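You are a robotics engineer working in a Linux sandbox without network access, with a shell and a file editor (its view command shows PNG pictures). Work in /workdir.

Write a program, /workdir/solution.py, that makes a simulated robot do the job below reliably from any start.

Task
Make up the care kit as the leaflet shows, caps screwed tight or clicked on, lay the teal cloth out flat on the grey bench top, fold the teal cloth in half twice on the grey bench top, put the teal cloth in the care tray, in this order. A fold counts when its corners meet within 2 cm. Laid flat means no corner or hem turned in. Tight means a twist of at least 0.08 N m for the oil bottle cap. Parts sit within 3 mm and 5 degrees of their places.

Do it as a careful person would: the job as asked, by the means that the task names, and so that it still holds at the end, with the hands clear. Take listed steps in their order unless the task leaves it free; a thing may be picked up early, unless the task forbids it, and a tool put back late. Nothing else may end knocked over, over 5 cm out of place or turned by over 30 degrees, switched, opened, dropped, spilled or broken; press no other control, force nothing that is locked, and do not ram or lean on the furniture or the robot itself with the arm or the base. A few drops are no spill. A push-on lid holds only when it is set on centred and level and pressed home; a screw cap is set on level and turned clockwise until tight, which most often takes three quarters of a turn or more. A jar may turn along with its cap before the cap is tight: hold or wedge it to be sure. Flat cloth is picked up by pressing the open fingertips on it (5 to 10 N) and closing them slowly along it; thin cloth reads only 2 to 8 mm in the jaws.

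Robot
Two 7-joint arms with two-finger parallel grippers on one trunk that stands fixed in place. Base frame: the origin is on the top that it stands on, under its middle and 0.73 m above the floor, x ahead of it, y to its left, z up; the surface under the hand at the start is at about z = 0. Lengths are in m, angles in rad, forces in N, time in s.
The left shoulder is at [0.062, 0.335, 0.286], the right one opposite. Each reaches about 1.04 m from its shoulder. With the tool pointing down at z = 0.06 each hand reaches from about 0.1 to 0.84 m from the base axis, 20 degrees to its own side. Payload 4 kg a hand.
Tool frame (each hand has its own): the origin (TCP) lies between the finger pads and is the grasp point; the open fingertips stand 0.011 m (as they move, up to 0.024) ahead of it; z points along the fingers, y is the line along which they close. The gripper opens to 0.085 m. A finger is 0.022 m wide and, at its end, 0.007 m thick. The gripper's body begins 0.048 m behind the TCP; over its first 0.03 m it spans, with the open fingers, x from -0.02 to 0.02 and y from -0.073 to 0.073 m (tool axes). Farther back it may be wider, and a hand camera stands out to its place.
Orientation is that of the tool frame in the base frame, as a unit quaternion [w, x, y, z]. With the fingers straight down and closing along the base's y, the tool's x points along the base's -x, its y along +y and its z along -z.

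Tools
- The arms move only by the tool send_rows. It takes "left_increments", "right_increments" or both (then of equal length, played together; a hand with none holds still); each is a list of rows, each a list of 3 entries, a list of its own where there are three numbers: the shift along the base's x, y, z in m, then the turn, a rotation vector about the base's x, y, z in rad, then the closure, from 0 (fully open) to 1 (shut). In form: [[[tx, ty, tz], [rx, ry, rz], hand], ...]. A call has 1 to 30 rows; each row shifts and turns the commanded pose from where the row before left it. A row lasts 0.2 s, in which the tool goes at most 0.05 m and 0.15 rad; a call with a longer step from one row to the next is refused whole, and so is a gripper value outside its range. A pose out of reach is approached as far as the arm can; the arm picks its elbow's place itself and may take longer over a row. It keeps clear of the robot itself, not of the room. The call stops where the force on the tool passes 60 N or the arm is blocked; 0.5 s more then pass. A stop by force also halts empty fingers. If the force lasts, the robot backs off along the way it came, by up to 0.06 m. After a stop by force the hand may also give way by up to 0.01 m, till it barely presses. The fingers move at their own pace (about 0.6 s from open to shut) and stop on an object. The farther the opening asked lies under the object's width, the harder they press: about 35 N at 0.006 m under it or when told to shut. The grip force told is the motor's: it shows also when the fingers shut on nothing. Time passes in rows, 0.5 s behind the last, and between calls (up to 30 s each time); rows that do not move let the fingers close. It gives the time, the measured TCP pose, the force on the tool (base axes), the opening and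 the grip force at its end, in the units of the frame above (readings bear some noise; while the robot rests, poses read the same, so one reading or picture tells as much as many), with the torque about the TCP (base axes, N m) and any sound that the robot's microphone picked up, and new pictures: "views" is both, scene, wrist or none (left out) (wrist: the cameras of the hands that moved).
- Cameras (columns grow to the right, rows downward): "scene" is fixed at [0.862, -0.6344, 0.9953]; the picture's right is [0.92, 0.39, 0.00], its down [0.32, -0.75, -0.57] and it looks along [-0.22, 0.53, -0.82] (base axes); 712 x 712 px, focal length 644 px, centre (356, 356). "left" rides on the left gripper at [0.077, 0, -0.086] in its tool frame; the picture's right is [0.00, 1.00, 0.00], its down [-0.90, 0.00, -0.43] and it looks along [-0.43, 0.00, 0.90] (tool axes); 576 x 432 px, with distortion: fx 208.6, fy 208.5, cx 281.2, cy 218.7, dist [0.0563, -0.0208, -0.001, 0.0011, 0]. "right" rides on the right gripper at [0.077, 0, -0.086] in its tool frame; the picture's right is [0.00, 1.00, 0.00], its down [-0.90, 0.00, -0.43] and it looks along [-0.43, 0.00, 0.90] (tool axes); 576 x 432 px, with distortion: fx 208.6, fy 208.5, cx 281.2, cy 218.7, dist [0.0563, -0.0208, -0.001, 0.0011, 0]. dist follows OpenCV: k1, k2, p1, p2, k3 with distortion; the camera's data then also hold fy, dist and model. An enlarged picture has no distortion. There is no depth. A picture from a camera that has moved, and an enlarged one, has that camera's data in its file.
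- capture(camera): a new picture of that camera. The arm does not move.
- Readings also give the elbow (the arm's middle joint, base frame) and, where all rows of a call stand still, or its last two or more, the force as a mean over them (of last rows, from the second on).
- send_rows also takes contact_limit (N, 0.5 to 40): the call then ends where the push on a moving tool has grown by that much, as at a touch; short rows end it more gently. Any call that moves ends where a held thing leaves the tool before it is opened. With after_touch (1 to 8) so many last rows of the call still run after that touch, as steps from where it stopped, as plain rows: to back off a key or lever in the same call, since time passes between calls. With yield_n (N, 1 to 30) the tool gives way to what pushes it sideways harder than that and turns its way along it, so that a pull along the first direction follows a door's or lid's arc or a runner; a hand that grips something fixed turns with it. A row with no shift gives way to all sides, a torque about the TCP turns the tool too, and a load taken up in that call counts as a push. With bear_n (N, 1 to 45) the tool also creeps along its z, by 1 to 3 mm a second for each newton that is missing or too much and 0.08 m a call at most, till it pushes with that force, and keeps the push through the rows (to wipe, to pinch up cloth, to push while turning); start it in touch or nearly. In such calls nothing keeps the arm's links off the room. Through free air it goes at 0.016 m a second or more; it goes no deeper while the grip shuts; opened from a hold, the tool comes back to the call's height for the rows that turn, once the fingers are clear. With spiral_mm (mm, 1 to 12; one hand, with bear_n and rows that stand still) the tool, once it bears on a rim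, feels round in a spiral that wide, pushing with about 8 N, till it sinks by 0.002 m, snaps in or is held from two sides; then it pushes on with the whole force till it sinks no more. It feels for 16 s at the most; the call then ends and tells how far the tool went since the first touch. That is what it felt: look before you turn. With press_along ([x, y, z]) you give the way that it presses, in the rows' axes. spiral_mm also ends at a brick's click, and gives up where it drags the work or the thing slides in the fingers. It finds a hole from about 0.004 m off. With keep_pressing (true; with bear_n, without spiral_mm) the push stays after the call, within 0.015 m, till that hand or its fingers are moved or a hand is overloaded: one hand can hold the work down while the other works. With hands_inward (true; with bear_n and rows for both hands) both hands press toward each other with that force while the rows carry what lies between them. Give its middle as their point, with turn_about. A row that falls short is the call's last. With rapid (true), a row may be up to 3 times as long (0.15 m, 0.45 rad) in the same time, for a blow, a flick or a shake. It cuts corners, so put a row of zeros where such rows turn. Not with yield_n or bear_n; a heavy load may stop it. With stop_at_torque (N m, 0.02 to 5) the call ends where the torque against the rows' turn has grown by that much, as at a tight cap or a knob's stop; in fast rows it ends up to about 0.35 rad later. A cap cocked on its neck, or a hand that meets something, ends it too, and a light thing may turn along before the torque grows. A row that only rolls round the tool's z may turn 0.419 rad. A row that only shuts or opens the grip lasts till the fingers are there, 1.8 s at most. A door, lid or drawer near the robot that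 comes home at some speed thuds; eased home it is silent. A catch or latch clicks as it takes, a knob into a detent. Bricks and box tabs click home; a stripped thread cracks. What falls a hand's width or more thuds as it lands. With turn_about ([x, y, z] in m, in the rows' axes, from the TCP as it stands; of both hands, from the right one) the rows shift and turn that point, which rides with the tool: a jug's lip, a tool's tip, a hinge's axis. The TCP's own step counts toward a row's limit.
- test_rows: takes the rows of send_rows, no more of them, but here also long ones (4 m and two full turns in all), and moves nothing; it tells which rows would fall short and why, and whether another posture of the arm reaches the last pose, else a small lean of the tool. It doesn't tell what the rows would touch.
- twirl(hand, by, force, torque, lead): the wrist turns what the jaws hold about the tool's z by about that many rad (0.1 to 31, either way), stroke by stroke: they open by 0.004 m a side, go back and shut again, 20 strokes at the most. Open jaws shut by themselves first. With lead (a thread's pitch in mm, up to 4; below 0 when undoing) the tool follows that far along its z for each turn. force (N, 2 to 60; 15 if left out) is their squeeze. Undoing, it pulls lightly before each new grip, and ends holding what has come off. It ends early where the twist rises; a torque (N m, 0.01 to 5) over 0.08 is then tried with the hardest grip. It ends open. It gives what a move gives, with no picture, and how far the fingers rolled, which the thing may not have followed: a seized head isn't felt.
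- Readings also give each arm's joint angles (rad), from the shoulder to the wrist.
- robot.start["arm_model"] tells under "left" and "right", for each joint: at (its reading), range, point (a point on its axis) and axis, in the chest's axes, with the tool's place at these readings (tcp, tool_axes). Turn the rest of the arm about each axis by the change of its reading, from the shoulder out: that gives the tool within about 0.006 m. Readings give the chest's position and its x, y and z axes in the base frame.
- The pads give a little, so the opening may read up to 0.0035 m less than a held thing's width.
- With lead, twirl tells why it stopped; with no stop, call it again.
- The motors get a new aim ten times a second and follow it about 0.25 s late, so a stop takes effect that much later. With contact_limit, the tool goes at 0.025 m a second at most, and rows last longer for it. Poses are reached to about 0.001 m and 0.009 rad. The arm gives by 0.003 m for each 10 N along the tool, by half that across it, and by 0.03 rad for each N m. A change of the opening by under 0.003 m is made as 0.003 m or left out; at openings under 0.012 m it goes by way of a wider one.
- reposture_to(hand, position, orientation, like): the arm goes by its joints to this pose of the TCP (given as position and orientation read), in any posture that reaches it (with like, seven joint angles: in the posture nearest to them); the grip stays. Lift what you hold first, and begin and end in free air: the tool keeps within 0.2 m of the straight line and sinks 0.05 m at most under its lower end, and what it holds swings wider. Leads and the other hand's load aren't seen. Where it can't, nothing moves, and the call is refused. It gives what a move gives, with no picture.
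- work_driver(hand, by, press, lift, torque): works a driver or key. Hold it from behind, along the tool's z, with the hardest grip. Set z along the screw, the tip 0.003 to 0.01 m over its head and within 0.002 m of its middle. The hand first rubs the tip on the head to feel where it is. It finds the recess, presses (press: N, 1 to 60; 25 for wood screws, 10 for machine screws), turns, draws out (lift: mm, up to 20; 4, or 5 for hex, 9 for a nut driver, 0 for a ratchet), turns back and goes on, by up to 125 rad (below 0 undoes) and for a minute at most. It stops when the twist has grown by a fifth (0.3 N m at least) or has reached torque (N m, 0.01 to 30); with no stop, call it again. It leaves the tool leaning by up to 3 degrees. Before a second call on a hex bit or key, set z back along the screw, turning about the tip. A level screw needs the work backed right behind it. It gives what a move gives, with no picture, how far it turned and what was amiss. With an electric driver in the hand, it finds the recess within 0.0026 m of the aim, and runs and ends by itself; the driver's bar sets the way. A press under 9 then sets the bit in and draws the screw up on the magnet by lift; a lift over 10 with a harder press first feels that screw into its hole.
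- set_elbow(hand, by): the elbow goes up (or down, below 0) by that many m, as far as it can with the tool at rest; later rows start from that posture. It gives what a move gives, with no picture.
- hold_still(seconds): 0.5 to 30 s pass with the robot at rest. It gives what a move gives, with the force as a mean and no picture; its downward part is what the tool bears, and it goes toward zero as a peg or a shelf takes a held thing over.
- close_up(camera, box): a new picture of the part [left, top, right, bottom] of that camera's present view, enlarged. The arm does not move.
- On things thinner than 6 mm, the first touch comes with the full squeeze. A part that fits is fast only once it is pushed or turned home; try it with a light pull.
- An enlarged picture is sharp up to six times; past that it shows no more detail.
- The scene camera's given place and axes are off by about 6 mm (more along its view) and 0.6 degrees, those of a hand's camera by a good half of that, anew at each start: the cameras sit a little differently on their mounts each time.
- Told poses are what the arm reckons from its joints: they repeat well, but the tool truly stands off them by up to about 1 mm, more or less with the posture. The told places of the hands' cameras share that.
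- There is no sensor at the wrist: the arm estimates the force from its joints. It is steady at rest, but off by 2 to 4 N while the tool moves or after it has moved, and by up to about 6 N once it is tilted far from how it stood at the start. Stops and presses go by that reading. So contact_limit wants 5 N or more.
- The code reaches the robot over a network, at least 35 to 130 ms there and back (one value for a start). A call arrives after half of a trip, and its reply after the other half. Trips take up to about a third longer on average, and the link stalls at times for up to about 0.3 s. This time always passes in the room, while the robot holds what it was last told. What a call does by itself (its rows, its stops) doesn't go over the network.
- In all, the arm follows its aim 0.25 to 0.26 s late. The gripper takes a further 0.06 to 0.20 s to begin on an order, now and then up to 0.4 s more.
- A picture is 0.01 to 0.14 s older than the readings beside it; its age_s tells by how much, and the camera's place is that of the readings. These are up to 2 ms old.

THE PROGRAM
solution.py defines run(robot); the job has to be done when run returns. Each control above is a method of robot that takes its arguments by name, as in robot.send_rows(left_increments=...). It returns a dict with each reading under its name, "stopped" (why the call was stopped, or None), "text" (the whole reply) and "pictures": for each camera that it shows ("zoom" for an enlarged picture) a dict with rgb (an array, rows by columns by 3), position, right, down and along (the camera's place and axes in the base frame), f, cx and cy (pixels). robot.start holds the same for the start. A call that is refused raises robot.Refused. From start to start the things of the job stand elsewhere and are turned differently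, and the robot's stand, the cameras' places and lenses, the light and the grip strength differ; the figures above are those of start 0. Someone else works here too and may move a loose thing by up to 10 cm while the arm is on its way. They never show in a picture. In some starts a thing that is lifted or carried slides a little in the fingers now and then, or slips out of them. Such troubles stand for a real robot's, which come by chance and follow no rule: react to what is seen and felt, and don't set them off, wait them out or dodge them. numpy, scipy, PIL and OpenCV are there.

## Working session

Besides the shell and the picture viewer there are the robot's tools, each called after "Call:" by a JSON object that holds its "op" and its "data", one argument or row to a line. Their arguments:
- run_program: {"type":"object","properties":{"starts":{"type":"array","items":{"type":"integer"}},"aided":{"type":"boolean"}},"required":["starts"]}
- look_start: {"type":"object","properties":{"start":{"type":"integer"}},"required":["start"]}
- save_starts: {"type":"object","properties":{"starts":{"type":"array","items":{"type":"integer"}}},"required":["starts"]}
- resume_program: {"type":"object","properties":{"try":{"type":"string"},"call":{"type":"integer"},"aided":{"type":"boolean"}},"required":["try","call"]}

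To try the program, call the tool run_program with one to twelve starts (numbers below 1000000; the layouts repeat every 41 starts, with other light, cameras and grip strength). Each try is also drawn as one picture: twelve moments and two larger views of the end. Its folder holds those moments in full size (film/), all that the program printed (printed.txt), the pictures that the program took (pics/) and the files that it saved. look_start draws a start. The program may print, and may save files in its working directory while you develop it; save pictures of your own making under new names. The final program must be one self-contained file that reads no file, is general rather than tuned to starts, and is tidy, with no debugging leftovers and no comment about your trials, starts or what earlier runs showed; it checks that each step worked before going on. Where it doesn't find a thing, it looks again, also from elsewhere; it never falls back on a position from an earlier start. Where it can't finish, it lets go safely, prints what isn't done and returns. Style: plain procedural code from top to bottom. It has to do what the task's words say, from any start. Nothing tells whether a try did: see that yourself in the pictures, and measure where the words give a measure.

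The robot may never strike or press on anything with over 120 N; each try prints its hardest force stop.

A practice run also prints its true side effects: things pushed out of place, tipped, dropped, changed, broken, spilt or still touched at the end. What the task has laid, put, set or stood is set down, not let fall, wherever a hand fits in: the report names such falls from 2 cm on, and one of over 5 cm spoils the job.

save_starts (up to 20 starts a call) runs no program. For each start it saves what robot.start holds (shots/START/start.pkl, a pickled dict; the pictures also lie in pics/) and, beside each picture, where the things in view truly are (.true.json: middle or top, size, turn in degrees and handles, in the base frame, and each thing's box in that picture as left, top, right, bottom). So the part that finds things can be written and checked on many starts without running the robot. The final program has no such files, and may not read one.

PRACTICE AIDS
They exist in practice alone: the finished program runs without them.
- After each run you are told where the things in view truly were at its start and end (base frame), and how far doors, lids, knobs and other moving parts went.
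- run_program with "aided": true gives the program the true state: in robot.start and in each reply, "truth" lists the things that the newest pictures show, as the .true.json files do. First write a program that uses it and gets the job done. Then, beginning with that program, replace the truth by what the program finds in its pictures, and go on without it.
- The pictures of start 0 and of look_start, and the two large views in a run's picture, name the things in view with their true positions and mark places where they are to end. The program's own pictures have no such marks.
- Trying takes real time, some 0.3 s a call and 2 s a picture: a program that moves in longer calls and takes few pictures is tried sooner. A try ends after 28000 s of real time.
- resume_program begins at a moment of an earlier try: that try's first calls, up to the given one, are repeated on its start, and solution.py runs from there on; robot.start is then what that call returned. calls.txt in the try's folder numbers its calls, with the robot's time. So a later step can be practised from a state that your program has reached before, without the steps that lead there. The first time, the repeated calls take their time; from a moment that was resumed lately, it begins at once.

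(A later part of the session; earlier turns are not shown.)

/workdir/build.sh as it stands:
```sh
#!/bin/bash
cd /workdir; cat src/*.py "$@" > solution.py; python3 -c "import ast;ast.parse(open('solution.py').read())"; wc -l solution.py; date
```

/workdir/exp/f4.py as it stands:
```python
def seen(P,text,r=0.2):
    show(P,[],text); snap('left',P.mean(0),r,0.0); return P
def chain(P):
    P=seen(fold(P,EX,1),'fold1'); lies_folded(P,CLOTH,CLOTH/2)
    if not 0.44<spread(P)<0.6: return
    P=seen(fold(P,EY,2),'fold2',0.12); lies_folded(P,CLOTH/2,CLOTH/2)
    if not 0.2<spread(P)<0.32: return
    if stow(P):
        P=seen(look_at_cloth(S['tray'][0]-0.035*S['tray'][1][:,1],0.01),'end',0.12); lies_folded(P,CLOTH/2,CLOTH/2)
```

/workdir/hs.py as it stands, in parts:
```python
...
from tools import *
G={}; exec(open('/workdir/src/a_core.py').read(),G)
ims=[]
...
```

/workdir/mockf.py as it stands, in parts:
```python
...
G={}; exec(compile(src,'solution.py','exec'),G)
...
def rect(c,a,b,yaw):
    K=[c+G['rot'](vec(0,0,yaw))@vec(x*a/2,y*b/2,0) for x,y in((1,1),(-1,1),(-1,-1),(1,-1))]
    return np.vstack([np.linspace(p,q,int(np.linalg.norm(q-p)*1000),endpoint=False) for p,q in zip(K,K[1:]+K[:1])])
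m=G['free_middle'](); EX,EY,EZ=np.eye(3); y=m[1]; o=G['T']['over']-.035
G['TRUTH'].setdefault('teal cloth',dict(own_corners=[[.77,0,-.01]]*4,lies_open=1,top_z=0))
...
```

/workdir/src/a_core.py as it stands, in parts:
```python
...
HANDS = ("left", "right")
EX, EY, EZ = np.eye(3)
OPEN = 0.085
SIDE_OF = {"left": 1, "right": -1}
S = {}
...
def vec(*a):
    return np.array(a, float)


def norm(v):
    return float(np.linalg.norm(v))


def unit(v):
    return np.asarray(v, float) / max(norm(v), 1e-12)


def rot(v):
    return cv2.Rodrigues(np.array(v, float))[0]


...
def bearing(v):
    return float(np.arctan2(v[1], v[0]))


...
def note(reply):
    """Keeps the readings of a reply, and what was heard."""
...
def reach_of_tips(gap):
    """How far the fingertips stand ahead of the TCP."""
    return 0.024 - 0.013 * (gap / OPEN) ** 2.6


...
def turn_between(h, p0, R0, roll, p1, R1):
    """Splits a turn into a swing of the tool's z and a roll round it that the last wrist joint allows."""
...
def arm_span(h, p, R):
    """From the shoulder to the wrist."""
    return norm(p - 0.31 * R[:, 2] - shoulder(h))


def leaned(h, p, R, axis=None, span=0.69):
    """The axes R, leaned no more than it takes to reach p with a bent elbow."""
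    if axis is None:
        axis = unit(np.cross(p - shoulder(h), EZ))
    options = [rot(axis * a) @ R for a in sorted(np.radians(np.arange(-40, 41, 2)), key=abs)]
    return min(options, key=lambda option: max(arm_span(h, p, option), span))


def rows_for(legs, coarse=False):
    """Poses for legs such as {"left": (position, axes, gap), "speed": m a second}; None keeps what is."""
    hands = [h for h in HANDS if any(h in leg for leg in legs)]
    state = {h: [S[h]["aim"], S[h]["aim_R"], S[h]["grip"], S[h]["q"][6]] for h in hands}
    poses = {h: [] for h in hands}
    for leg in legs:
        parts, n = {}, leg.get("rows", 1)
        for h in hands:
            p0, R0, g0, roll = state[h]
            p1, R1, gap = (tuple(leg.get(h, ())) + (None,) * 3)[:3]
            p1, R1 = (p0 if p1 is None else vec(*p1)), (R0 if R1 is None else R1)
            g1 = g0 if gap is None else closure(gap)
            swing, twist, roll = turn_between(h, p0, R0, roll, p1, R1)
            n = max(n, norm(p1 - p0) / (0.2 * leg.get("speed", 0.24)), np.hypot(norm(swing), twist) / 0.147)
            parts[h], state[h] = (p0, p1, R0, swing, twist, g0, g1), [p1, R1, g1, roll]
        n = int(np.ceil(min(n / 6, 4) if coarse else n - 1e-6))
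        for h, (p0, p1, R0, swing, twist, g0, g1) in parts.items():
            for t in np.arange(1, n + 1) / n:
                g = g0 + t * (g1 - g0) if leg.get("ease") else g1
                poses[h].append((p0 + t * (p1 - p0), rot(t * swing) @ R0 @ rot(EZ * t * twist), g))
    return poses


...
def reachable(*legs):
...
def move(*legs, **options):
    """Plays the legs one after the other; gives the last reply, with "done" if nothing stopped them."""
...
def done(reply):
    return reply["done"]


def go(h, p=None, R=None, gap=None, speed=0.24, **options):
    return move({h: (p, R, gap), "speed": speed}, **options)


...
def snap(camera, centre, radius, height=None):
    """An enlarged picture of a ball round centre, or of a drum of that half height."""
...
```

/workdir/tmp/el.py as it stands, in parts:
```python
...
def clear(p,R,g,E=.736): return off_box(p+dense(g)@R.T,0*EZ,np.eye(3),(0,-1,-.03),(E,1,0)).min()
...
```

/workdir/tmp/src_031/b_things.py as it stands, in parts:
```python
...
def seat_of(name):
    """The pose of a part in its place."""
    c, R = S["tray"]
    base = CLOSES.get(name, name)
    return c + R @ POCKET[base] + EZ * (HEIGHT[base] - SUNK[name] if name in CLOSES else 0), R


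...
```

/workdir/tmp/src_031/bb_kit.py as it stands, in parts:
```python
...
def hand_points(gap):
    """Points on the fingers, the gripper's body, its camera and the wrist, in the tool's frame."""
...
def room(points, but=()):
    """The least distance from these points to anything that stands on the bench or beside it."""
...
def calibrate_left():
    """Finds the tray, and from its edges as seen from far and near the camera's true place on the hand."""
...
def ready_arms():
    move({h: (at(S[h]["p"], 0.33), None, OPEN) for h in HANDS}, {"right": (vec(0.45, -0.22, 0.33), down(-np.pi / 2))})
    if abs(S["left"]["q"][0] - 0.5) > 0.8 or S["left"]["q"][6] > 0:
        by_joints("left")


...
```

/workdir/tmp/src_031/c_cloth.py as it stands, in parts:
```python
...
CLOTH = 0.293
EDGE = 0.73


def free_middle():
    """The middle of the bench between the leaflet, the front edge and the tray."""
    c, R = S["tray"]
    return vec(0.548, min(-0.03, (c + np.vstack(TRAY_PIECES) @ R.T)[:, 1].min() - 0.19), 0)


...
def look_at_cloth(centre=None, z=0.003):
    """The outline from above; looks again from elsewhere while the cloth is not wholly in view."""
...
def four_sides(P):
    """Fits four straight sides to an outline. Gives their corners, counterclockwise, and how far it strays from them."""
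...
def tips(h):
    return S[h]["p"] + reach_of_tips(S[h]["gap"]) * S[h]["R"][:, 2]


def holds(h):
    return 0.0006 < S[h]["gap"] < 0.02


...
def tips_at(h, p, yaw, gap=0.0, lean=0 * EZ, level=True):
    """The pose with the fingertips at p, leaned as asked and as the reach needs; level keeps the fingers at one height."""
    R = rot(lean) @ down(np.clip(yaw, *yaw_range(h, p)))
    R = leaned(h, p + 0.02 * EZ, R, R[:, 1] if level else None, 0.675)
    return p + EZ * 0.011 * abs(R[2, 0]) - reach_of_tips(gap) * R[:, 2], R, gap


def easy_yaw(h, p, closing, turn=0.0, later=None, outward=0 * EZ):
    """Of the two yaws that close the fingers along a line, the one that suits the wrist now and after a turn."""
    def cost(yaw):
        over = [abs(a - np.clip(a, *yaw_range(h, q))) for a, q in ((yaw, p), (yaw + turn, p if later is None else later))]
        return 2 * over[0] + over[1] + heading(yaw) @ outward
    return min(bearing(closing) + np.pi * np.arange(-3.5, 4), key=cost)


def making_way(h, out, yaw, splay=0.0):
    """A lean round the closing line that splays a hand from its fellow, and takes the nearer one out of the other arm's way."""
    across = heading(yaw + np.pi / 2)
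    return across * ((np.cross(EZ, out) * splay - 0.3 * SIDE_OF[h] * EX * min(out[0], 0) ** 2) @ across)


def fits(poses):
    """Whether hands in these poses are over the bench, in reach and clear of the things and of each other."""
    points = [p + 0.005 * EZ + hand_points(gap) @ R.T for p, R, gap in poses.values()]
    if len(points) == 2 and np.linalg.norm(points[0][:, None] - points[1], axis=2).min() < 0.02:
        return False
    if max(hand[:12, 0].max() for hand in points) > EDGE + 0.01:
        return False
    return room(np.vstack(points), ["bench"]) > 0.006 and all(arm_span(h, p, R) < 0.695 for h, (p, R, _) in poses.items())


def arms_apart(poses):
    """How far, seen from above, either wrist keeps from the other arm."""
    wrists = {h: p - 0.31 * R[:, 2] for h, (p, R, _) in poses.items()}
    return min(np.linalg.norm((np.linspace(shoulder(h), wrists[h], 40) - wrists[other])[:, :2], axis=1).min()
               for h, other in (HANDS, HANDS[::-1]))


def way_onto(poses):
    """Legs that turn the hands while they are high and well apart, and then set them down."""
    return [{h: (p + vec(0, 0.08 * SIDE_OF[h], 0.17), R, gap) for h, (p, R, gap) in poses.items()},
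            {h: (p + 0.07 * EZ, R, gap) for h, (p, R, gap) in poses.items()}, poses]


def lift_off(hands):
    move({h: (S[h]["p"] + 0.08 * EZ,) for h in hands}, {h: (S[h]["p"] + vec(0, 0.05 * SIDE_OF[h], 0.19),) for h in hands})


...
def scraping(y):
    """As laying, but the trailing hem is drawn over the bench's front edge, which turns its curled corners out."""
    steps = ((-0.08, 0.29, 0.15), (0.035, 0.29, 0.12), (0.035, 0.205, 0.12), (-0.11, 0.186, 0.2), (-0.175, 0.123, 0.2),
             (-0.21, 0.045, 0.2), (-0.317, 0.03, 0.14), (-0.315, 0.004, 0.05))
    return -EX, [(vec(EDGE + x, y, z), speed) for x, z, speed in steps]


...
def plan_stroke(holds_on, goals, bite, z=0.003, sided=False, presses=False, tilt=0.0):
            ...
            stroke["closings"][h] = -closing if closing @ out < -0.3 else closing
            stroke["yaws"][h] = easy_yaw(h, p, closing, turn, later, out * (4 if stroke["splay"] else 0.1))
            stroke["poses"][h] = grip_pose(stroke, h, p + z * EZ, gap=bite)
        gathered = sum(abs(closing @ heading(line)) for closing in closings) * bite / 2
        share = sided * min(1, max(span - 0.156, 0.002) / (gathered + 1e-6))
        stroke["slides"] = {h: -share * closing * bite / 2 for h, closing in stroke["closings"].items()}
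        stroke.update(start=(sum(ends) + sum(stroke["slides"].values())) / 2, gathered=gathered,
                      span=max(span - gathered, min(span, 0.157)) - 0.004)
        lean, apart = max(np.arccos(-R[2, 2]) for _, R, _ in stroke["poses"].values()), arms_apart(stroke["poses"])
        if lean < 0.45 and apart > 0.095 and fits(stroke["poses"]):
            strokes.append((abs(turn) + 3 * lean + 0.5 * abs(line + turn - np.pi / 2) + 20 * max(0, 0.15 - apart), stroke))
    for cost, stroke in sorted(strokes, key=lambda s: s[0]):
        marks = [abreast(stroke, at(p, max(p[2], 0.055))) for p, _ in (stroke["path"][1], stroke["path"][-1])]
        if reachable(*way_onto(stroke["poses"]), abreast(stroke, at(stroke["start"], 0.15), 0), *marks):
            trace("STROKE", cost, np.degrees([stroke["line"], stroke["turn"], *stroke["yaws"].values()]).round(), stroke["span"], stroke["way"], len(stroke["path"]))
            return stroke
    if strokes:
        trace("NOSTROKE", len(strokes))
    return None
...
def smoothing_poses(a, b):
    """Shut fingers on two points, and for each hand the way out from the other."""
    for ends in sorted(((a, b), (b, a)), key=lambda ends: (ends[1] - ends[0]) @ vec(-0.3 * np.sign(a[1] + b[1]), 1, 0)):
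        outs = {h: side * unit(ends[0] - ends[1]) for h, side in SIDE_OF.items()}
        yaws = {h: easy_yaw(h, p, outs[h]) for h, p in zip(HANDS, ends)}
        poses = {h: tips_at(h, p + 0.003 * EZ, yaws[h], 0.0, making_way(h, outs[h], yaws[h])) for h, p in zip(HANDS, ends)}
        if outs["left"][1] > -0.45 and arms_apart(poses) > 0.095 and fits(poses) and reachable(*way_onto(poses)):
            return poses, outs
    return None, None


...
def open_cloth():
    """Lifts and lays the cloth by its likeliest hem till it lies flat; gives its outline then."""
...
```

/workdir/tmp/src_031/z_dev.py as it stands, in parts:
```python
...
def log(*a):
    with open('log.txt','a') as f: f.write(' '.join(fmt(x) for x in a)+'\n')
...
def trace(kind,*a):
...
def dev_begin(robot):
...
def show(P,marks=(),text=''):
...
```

```bash
cd /workdir && mkdir -p tmp/src_032 && cp src/*.py tmp/src_032/ && python3 - <<'E'
s=open('src/c_cloth.py').read()
s=s.replace("EDGE = 0.73\n","EDGE = 0.739\n")
s=s.replace("> EDGE + 0.01:","> EDGE:")
s=s.replace("""    steps = ((-0.08, 0.29, 0.15), (0.035, 0.29, 0.12), (0.035, 0.205, 0.12), (-0.11, 0.186, 0.2), (-0.175, 0.123, 0.2),
             (-0.21, 0.045, 0.2), (-0.317, 0.03, 0.14), (-0.315, 0.004, 0.05))""","""    steps = ((-0.089, 0.29, 0.15), (0.026, 0.29, 0.12), (0.026, 0.205, 0.12), (-0.119, 0.186, 0.2), (-0.184, 0.123, 0.2),
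             (-0.219, 0.045, 0.2), (-0.326, 0.03, 0.14), (-0.324, 0.004, 0.05))""")
s=s.replace("""        if outs["left"][1] > -0.45 and arms_apart(poses) > 0.095 and fits(poses) and reachable(*way_onto(poses)):""",
"""        if outs["left"][1] > -0.45 and handy(poses) and reachable(*way_onto(poses)):""")
s=s.replace("""        lean, apart = max(np.arccos(-R[2, 2]) for _, R, _ in stroke["poses"].values()), arms_apart(stroke["poses"])
        if lean < 0.45 and apart > 0.095 and fits(stroke["poses"]):
""","""        if handy(stroke["poses"]):
            lean, apart = lean_of(stroke["poses"]), arms_apart(stroke["poses"])
""")
s=s.replace('''def way_onto(poses):''','''def lean_of(poses):
    return max(np.arccos(-R[2, 2]) for _, R, _ in poses.values())


def handy(poses):
    """Whether both hands can work the cloth in these poses: about upright, and with their arms apart."""
    return lean_of(poses) < 0.45 and arms_apart(poses) > 0.095 and fits(poses)


def way_onto(poses):''')
open('src/c_cloth.py','w').write(s)
s=open('src/a_core.py').read()
s=s.replace('''    """Poses for legs such as {"left": (position, axes, gap), "speed": m a second}; None keeps what is."""''','''    """Poses for legs such as {"left": (position, axes, gap), "speed": m a second}; None keeps what is.

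    With "direct" a hand rolls the short way whatever its wrist's angle; with "ease" its fingers move by degrees.
    """''')
s=s.replace("swing, twist, roll = turn_between(h, p0, R0, roll, p1, R1)\n            n = max","swing, twist, roll = turn_between(h, p0, R0, 0.0 if leg.get(\"direct\") else roll, p1, R1)\n            n = max")
open('src/a_core.py','w').write(s)
E
cat > src/d_fold.py <<'E'


# ---------------------------------------------------------------- folding and stowing the cloth

T = dict(over=0.019, x=0.016, inset=0.02, slant=0.65, lean=0.12, mid=1.05, end=0.65, roll0=0.4, roll1=2.74, r=1.0, deep=0.025, land=0.011)
SIDES = np.array([[1], [-1]])
ROLLS = vec(0, np.pi)


def corners_from(P, ahead, length=0.0):
    """The outline's near corners and its far ones, each left and right. The far ones may droop, so lie at least length away."""
    K = four_sides(P)[0]
    K = np.roll(K, 2 - np.argmax((K + np.roll(K, 1, 0)) @ ahead), 0)
    outs = [unit(unit(K[k] - K[k - 1]) + unit(K[k] - K[k - 3])) for k in range(4)]
    C = np.array([P[np.argmax(P @ out)] + 0.002 * out for out in outs])
    return C[[3, 0]], np.array([a + max(length, norm(b - a)) * unit(b - a) for a, b in zip(C[[3, 0]], C[[2, 1]])])


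def slide(far, goal, marks, gap):
    """Presses on the cloth and draws it till the side with these corners runs along y, with its middle at goal.

    marks: for each hand, how far behind that side and how far to the left it presses.
    """
    ahead = unit(np.cross(far[0] - far[1], EZ))
    turn, depth = -bearing(ahead), np.mean([back for back, _ in marks.values()])
    first, last = far.mean(0) - depth * ahead, goal - depth * EX
    arms = {h: rot(-EZ * turn) @ vec(depth - back, left, 0) for h, (back, left) in marks.items()}
    yaws = {h: easy_yaw(h, first + arm, np.cross(EZ, ahead), turn, last + rot(EZ * turn) @ arm, 0.1 * EX + 2 * arm)
            for h, arm in arms.items()}

    def poses(t):
        outs = {h: rot(EZ * t * turn) @ arm for h, arm in arms.items()}
        return {h: tips_at(h, first + t * (last - first) + out + 0.003 * EZ, yaws[h] + t * turn, gap,
                           making_way(h, unit(out), yaws[h] + t * turn, 0.17 * (h == "right"))) for h, out in outs.items()}
    trace("SLIDE", np.degrees(turn), first, last, [(fits(poses(t)), len(marks) > 1 and arms_apart(poses(t)), lean_of(poses(t))) for t in (0, 0.5, 1)], np.degrees(list(yaws.values())))
    if not fits(poses(0)) or "left" not in marks and not done(go("left", vec(0.45, 0.4, 0.33))):
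        return False
    if done(move(*way_onto(poses(0)))):
        move({"rows": 3}, *[{**poses(t), "speed": 0.075} for t in (0.25, 0.5, 0.75, 1)], {"rows": 1}, bear_n=5)
    lift_off(marks)
    return True


def from_the_side(h, p, slant, roll, gap=0.0, way=EX):
    """The pose of a hand that comes in from its side at a slant, rolled about its axis, with its lower fingertip at p."""
    out = SIDE_OF[h] * np.cross(EZ, way)
    z, up = -out * np.sin(slant) - EZ * np.cos(slant), EZ * np.sin(slant) - out * np.cos(slant)
    x = way * np.cos(roll) + up * np.sin(roll)
    R = rot(-EY * np.interp(p[0], (0.65, 0.72), (0, T["lean"]))) @ np.column_stack([x, np.cross(z, x), z])
    if p[0] < EDGE - 0.04:
        R = leaned(h, p - 0.015 * z, R, None, 0.685)
    return p + np.sign(R[2, 1]) * R[:, 1] * gap / 2 - reach_of_tips(gap) * R[:, 2], R, gap


def both(points, slant, rolls, gap=0.0, speed=0.12, way=EX):
    """A leg that brings the lower fingertips of the left and the right hand to these points."""
    each = zip(HANDS, points, slant * np.ones(2), rolls * np.ones(2))
    return {"speed": speed, "direct": True, **{h: from_the_side(h, p, s, roll, gap, way) for h, p, s, roll in each}}


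def points_of(h, legs):
    return np.array([leg[h][0] + hand_points(leg[h][2]) @ leg[h][1].T for leg in legs])


def folding(first, last):
    """Legs that take the fingertips over in an arc, and legs that then let go and draw the fingers out."""
    arc = ((0.09, 0.04, 0.7), (0.25, 0.093, 1.1), (0.43, 0.124, 1.45), (0.61, 0.124, 1.75), (0.79, 0.097, 2.1),
           (0.92, 0.055, 2.4), (0.985, 0.018, T["roll1"] - 0.08), (1, 0, T["roll1"]))
    over = [both(first + t * (last - first) + height * (T["r"] * EZ - 0.03 * EY * SIDES),
                 np.interp(t, (0, 0.25, 0.7, 1), (T["slant"], T["mid"], T["mid"], T["end"])), ROLLS + roll) for t, height, roll in arc]
    out = [both(last + aside * EY * SIDES + z * EZ, T["end"], ROLLS + T["roll1"], 0.02, speed)
           for aside, z, speed in (*[(0, 0, 0.12)] * 3, (0.035, 0.003, 0.06), (0.035, 0.09, 0.2))]
    return over, out


def left_limit():
    """How far to the left the cloth may lie, for the left hand to have room beside the tray as it folds."""
    def clearance(y):
        over, out = folding(*(vec(x, y - T["inset"], 0.01) * np.ones((2, 1)) for x in (EDGE + T["x"], EDGE + T["x"] - CLOTH)))
        return min(0.006, room(np.vstack(points_of("left", over + out)), ["bench"]))
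    return max(min(0.06, free_middle()[1] + 0.16) - np.arange(0, 0.09, 0.01), key=clearance)


def over_the_edge(P, ahead, layers, length):
    """Slides the cloth till the side that faces ahead just overhangs the bench's front edge.

    Gives its near corners then and its far ones, or None if it won't go there.
    """
    for _ in range(5):
        near, far = corners_from(P, ahead, length - 0.005)
        goal = vec(EDGE + T["over"] + 0.001 * (layers - 1), left_limit() - norm(far[0] - far[1]) / 2, 0)
        trace("EDGE", goal, near, far, corners_from(P, ahead)[1])
        if ahead[0] > 0.9 and abs(far[:, 0] - goal[0]).max() < 0.0055 and abs(far[:, 1].mean() - goal[1]) < 0.012:
            return near, far
        if layers == 1:
            slid = slide(far, goal + 0.002 * EX, dict(left=(0.065, 0.122), right=(0.065, -0.122)), 0.0)
        elif layers == 2 and abs(bearing((far - near).sum(0))) > 0.25:
            goal[0] = free_middle()[0] + CLOTH / 2
            slid = slide(far, goal, dict(left=(0.055, 0), right=(0.238, 0)), OPEN)
        else:
            slid = slide(far, goal + 0.002 * EX, dict(right=(0.07, 0)), OPEN)
        if not slid:
            break
        P, ahead = look_at_cloth(goal - EX * min(length / 2, 0.12)), EX
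        show(P, [], "slid%d" % layers)
    return None


def take_corners(far, rolls):
    """Takes the overhanging corners by their faces: a finger slips in under each and lifts it as the hand shuts.

    Gives the places of these fingertips, or None with both hands empty and clear.
    """
    points = np.array([vec(EDGE + T["x"], y, 0.003) for y in far[:, 1] - T["inset"] * SIDES[:, 0]])

    def leg(aside, z, gap=OPEN, speed=0.06, back=0.0):
        return both(points + aside * EY * SIDES + z * EZ - back * EX, T["slant"], rolls + T["roll0"], gap, speed)
    above, near = leg(0.09, 0.17, OPEN, 0.24, 0.05), leg(0.05, 0.04, OPEN, 0.2)
    trace("CLAMP", points, [arm_span(h, *leg(0, -T["deep"])[h][:2]) for h in HANDS])
    taken = done(move(above, near))
    if taken:
        note(S["robot"].set_elbow(hand="left", by=0.1))
        taken = done(move(leg(0.048, -T["deep"], OPEN, 0.09), {}))
        trace("ELBOW", S["left"]["elbow"], S["left"]["force"], S["right"]["force"])
    shutting = [leg(0, -T["deep"], OPEN, 0.07), leg(0, 0), *[leg(0, 0, gap) for gap in (0.071, 0.057, 0.043, 0.029, 0.015, 0)]]
    for h in HANDS[::-1]:
        taken = taken and done(move(*[{h: step[h], "speed": step["speed"]} for step in shutting], {"rows": 3})) and holds(h)
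    trace("GAPS", [S[h]["gap"] for h in HANDS], [S[h]["force"] for h in HANDS])
    trace("stage", "clamped", points.mean(0), np.ptp(points[:, 1]) / 2 + 0.06)
    if taken:
        for h in HANDS: snap(h, tips(h), 0.07)
        return points
    move({**{h: (None, None, 0.04) for h in HANDS}, "rows": 3}, leg(0.048, -0.005, 0.04), leg(0.05, 0.04, 0.04, 0.1), above)
    return None


def at_the_corners(P, ahead, layers, rolls):
    """Brings the side that faces ahead over the edge and takes its corners; gives the near ones, these and the fingertips."""
    length = np.linalg.norm(np.subtract(*corners_from(P, ahead)), axis=1).mean()
    for _ in range(3):
        corners = over_the_edge(P, ahead, layers, length)
        if corners is None:
            break
        points = take_corners(corners[1], rolls)
        if points is not None:
            return *corners, points
        P, ahead = look_at_cloth(corners[1].mean(0) - 0.1 * EX), EX
        show(P, [], "missed")
    return None


def carry(legs):
    """Plays legs with the cloth in both hands, and tells whether they still have it."""
    return done(move(*legs)) and all(map(holds, HANDS))


def fold(P, ahead, layers):
    """Folds the side that faces ahead over onto the opposite one, and gives the outline then."""
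    taken = at_the_corners(P, ahead, layers, ROLLS)
    if taken:
        near, far, first = taken
        last = near + (far - first) * (1, -1, 0) + (T["land"] + 0.002 * layers) * EZ
        over, out = folding(first, last)
        trace("FOLD", first, last, [room(np.vstack(points_of(h, over + out)), ["bench"]) for h in HANDS])
        if carry(over[:5]):
            trace("stage", "hang", (first + last).mean(0) / 2 + 0.05 * EZ, 0.2)
            if carry(over[5:]):
                trace("stage", "laid", last.mean(0) + 0.05 * EX, 0.2)
                trace("ELBOW", S["left"]["elbow"], S["right"]["elbow"])
                for h in HANDS: snap(h, tips(h), 0.07)
        move(*out)
        S["trailing"] = -EX
    return look_at_cloth()


def ways_in(reach, half):
    """Legs that lay the folded cloth, which hangs so far from the hands, into the tray's compartment; the easiest first."""
    (c, R), ways = S["tray"], []
    path = ((reach - 0.05, reach + 0.05, 1.45, 0.0), (reach + 0.006, reach + 0.035, 1.45, 0.0), (reach - 0.015, reach - 0.02, 1.2, 0.0),
            (0.045, 0.04, 0.8, 0.0), (0.012, 0.012, 0.45, 0.0), (0, 0, 0.3, 0.0), (0, 0, 0.3, 0.016))
    for way, *slants in itertools.product((R[:, 0], R[:, 1], -R[:, 0], -R[:, 1]), *[(0.65, 0.55, 0.42, 0.3)] * 2):
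        if way[0] > 0.3:
            ends = c + R @ vec(0, -0.039, 0.02) + (reach - CLOTH / 4) * way + half * SIDES * np.cross(EZ, way)
            legs = [both(ends - back * way + z * EZ, np.maximum(slants, 0.55 * roll), roll, gap, 0.14, way) for back, z, roll, gap in path]
            hands = [points_of(h, legs[1:]) for h in HANDS]
            apart = np.linalg.norm(hands[0][2:, :, None] - hands[1][2:, None], axis=3).min()
            spans = [arm_span(h, *legs[-1][h][:2]) for h in HANDS]
            skew = sum(abs(legs[-1][h][1][:, 2] @ way) for h in HANDS)
            cost = skew - sum(slants) + 500 * max(0, 0.003 - room(np.vstack(hands).reshape(-1, 3))) + 200 * max(0, 0.012 - apart)
            ways.append((cost + 50 * max(0, max(spans) - 0.69), legs, slants, bearing(way), room(np.vstack(hands).reshape(-1, 3)), apart, skew))
    ways = sorted(ways, key=lambda way: way[0])
    trace("WAYSIN", [w[:1] + w[2:] for w in ways[:2]])
    return [way[1] for way in ways]


def drawn_back(leg, by, speed):
    return {"speed": speed, **{h: (leg[h][0] - by * leg[h][1][:, 2],) for h in HANDS}}


def stow(P):
    """Lifts the folded cloth by two corners, one of them with all its loose ends, and lays it into the tray."""
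    taken = at_the_corners(P, EY, 4, 0)
    if not taken:
        return False
    near, _, first = taken
    lift = [both(first - back * EX + z * EZ, slant, roll)
            for back, z, slant, roll in ((0.02, 0.035, 0.7, 0.8), (0.08, 0.11, 0.8, 1.3), (0.11, 0.18, 0.8, 1.45))]
    options = ways_in((first - near)[:, 0].mean(), norm(first[0] - first[1]) / 2 - 0.002)
    legs = next((legs for legs in options[:6] if reachable(*lift[1:], *legs[1:6:2])), options[0])
    if not carry(lift):
        move(*lift[::-1], both(first - 0.05 * EX + 0.01 * EZ, T["slant"], T["roll0"]), {h: (None, None, 0.03) for h in HANDS})
        lift_off(HANDS)
        return False
    laid = carry(legs[:2] + [{"rows": 3}])
    trace("stage", "hang", S["tray"][0] + 0.07 * EZ, 0.18)
    laid = carry(legs[2:6]) and laid
    trace("stage", "laid", S["tray"][0], 0.16)
    for h in HANDS: snap(h, tips(h), 0.07)
    move(legs[6], {"rows": 2}, drawn_back(legs[6], 0.04, 0.06), drawn_back(legs[6], 0.12, 0.2))
    return laid
E
cat > exp/f5.py <<'E'
def run(robot):
    dev_begin(robot); S['wall']=1500; S['trailing']=EY
    sid=S['sid']
    log('T',T)
    try:
        ready_arms(); calibrate_left()
        S['things']={n:seat_of(n) for n in NAMES}
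        while True:
            P=open_cloth(); show(P,[],'flat')
            chain(P)
    except Enough: pass
    except Failed as e:
        log('FAILED',e); print('FAILED',e)
E
./build.sh exp/f4.py exp/f5.py && python3 - <<'E'
s=open('/workdir/mockf.py').read()
a=s.index("m=G['free_middle']()"); b=s.index("look=G[")
s=s[:a]+"""m=G['free_middle'](); EX,EY,EZ=np.eye(3); y=G['left_limit'](); print('left limit',y,'middle',m,time.time()-t)
G['TRUTH'].setdefault('teal cloth',dict(own_corners=[[.77,0,-.01]]*4,lies_open=1,top_z=0))
seq=[rect(vec(.61,y-.147,0),.293,.293,.01),rect(vec(.54,y-.147,0),.148,.293,.02),rect(vec(.546,y-.074,0),.293,.148,.02),rect(vec(.611,y-.074,0),.293,.148,.02),rect(vec(.54,y-.074,0),.148,.148,.02),rect(vec(.686,y-.074,0),.148,.148,.02),rect(vec(.58,.29,0),.148,.148,.02)]
"""+s[b:]
open('/workdir/mockf.py','w').write(s)
E
python3 mockf.py 1.57 .54 .25; python3 mockf.py 0.54 .54 .22; python3 mockf.py -0.1 .52 .24
```

```text
2006 solution.py
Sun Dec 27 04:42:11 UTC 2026
SLIDE -2.8648 [0.6308, -0.035, 0.0] [0.695, -0.1279, 0.0] ((True 0.244 0.0) (True 0.244 0.0) (True 0.2494 0.1745)) [-177.1352, 182.8648]
CLAMP [[0.755, 0.0024, 0.003], [0.755, -0.2534, 0.003]] (0.6666 0.6517)
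FOLD [[0.755, 0.0024, 0.003], [0.755, -0.2534, 0.003]] [[0.462, -0.0006, 0.013], [0.468, -0.2564, 0.013]] (0.0105 0.0105)
SLIDE -91.1459 [0.54, -0.1256, 0.0] [0.548, -0.0554, 0.0] ((True 0.2373 0.17) (True 0.2648 0.275) (True 0.1176 0.17)) [-88.8541, 271.1459]
SLIDE -1.1459 [0.6239, -0.0524, 0.0] [0.691, -0.0554, 0.0] ((True False 0.0) (True False 0.0) (True False 0.0698)) [181.1459]
CLAMP [[0.755, 0.0044, 0.003], [0.755, -0.1064, 0.003]] (0.6661 0.6488)
FOLD [[0.755, 0.0044, 0.003], [0.755, -0.1064, 0.003]] [[0.464, -0.0016, 0.015], [0.47, -0.1124, 0.015]] (0.0125 0.0125)
SLIDE -91.1459 [0.5399, -0.0486, 0.0] [0.693, -0.0554, 0.0] ((True False 0.0) (True False 0.0) (True False 0.0698)) [271.1459]
CLAMP [[0.755, 0.0029, 0.003], [0.755, -0.1079, 0.003]] (0.6665 0.6487)
WAYSIN ((-1.0774 (0.55 0.55) -0.0008 0.0048 0.0424 0.0226) (-0.9474 (0.42 0.55) -0.0008 0.0048 0.0297 0.0226))
left limit 0.019999999999999997 middle [ 0.548      -0.03910747  0.        ] 0.18448901176452637
3.971595525741577
SLIDE -2.8648 [0.6308, -0.1325, 0.0] [0.695, -0.1246, 0.0] ((True 0.244 0.0) (True 0.2451 0.0698) (True 0.2496 0.1745)) [-177.1352, 182.8648]
CLAMP [[0.755, 0.0057, 0.003], [0.755, -0.2501, 0.003]] (0.6658 0.6513)
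FOLD [[0.755, 0.0057, 0.003], [0.755, -0.2501, 0.003]] [[0.462, 0.0027, 0.013], [0.468, -0.2531, 0.013]] (0.0105 0.0105)
SLIDE -91.1459 [0.54, -0.1223, 0.0] [0.548, -0.0521, 0.0] ((True 0.2373 0.17) (True 0.2646 0.275) (True 0.1169 0.17)) [-88.8541, 271.1459]
SLIDE -1.1459 [0.6239, -0.0491, 0.0] [0.691, -0.0521, 0.0] ((True False 0.0) (True False 0.0) (True False 0.0698)) [181.1459]
CLAMP [[0.755, 0.0077, 0.003], [0.755, -0.1031, 0.003]] (0.6653 0.6491)
FOLD [[0.755, 0.0077, 0.003], [0.755, -0.1031, 0.003]] [[0.464, 0.0018, 0.015], [0.47, -0.109, 0.015]] (0.0125 0.0125)
SLIDE -91.1459 [0.5399, -0.0453, 0.0] [0.693, -0.0521, 0.0] ((True False 0.0) (True False 0.0) (True False 0.0698)) [271.1459]
CLAMP [[0.755, 0.0062, 0.003], [0.755, -0.1046, 0.003]] (0.6657 0.649)
WAYSIN ((-1.0273 (0.65 0.55) -1.0308 0.0048 0.038 0.1727) (-0.964 (0.55 0.55) -1.0308 0.0048 0.0309 0.136))
left limit 0.023309864842225525 middle [ 0.548      -0.13669014  0.        ] 0.17909765243530273
4.374983072280884
SLIDE -2.8648 [0.6308, -0.0901, 0.0] [0.695, -0.1279, 0.0] ((True 0.244 0.0) (True 0.2443 0.0349) (True 0.2494 0.1745)) [-177.1352, 182.8648]
CLAMP [[0.755, 0.0024, 0.003], [0.755, -0.2534, 0.003]] (0.6666 0.6517)
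FOLD [[0.755, 0.0024, 0.003], [0.755, -0.2534, 0.003]] [[0.462, -0.0006, 0.013], [0.468, -0.2564, 0.013]] (0.0084 0.0105)
SLIDE -91.1459 [0.54, -0.1256, 0.0] [0.548, -0.0554, 0.0] ((True 0.2373 0.17) (True 0.2648 0.275) (True 0.1176 0.17)) [-88.8541, 271.1459]
SLIDE -1.1459 [0.6239, -0.0524, 0.0] [0.691, -0.0554, 0.0] ((True False 0.0) (True False 0.0) (True False 0.0698)) [181.1459]
CLAMP [[0.755, 0.0044, 0.003], [0.755, -0.1064, 0.003]] (0.6661 0.6488)
FOLD [[0.755, 0.0044, 0.003], [0.755, -0.1064, 0.003]] [[0.464, -0.0016, 0.015], [0.47, -0.1124, 0.015]] (0.0092 0.0125)
SLIDE -91.1459 [0.5399, -0.0486, 0.0] [0.693, -0.0554, 0.0] ((True False 0.0) (True False 0.0) (True False 0.0698)) [271.1459]
CLAMP [[0.755, 0.0029, 0.003], [0.755, -0.1079, 0.003]] (0.6665 0.6487)
WAYSIN ((-0.85 (0.3 0.55) -0.1 0.0065 0.0189 0.0) (-0.6471 (0.3 0.65) -0.1 0.0024 0.0294 0.0))
left limit 0.019999999999999997 middle [ 0.548      -0.09420907  0.        ] 0.18127870559692383
4.009051561355591
```

```bash
cd /workdir && sed -i "s/S\['wall'\]=1500/S['wall']=1400/" exp/f5.py && ./build.sh exp/f4.py exp/f5.py
```

```text
2006 solution.py
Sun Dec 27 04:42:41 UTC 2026
```

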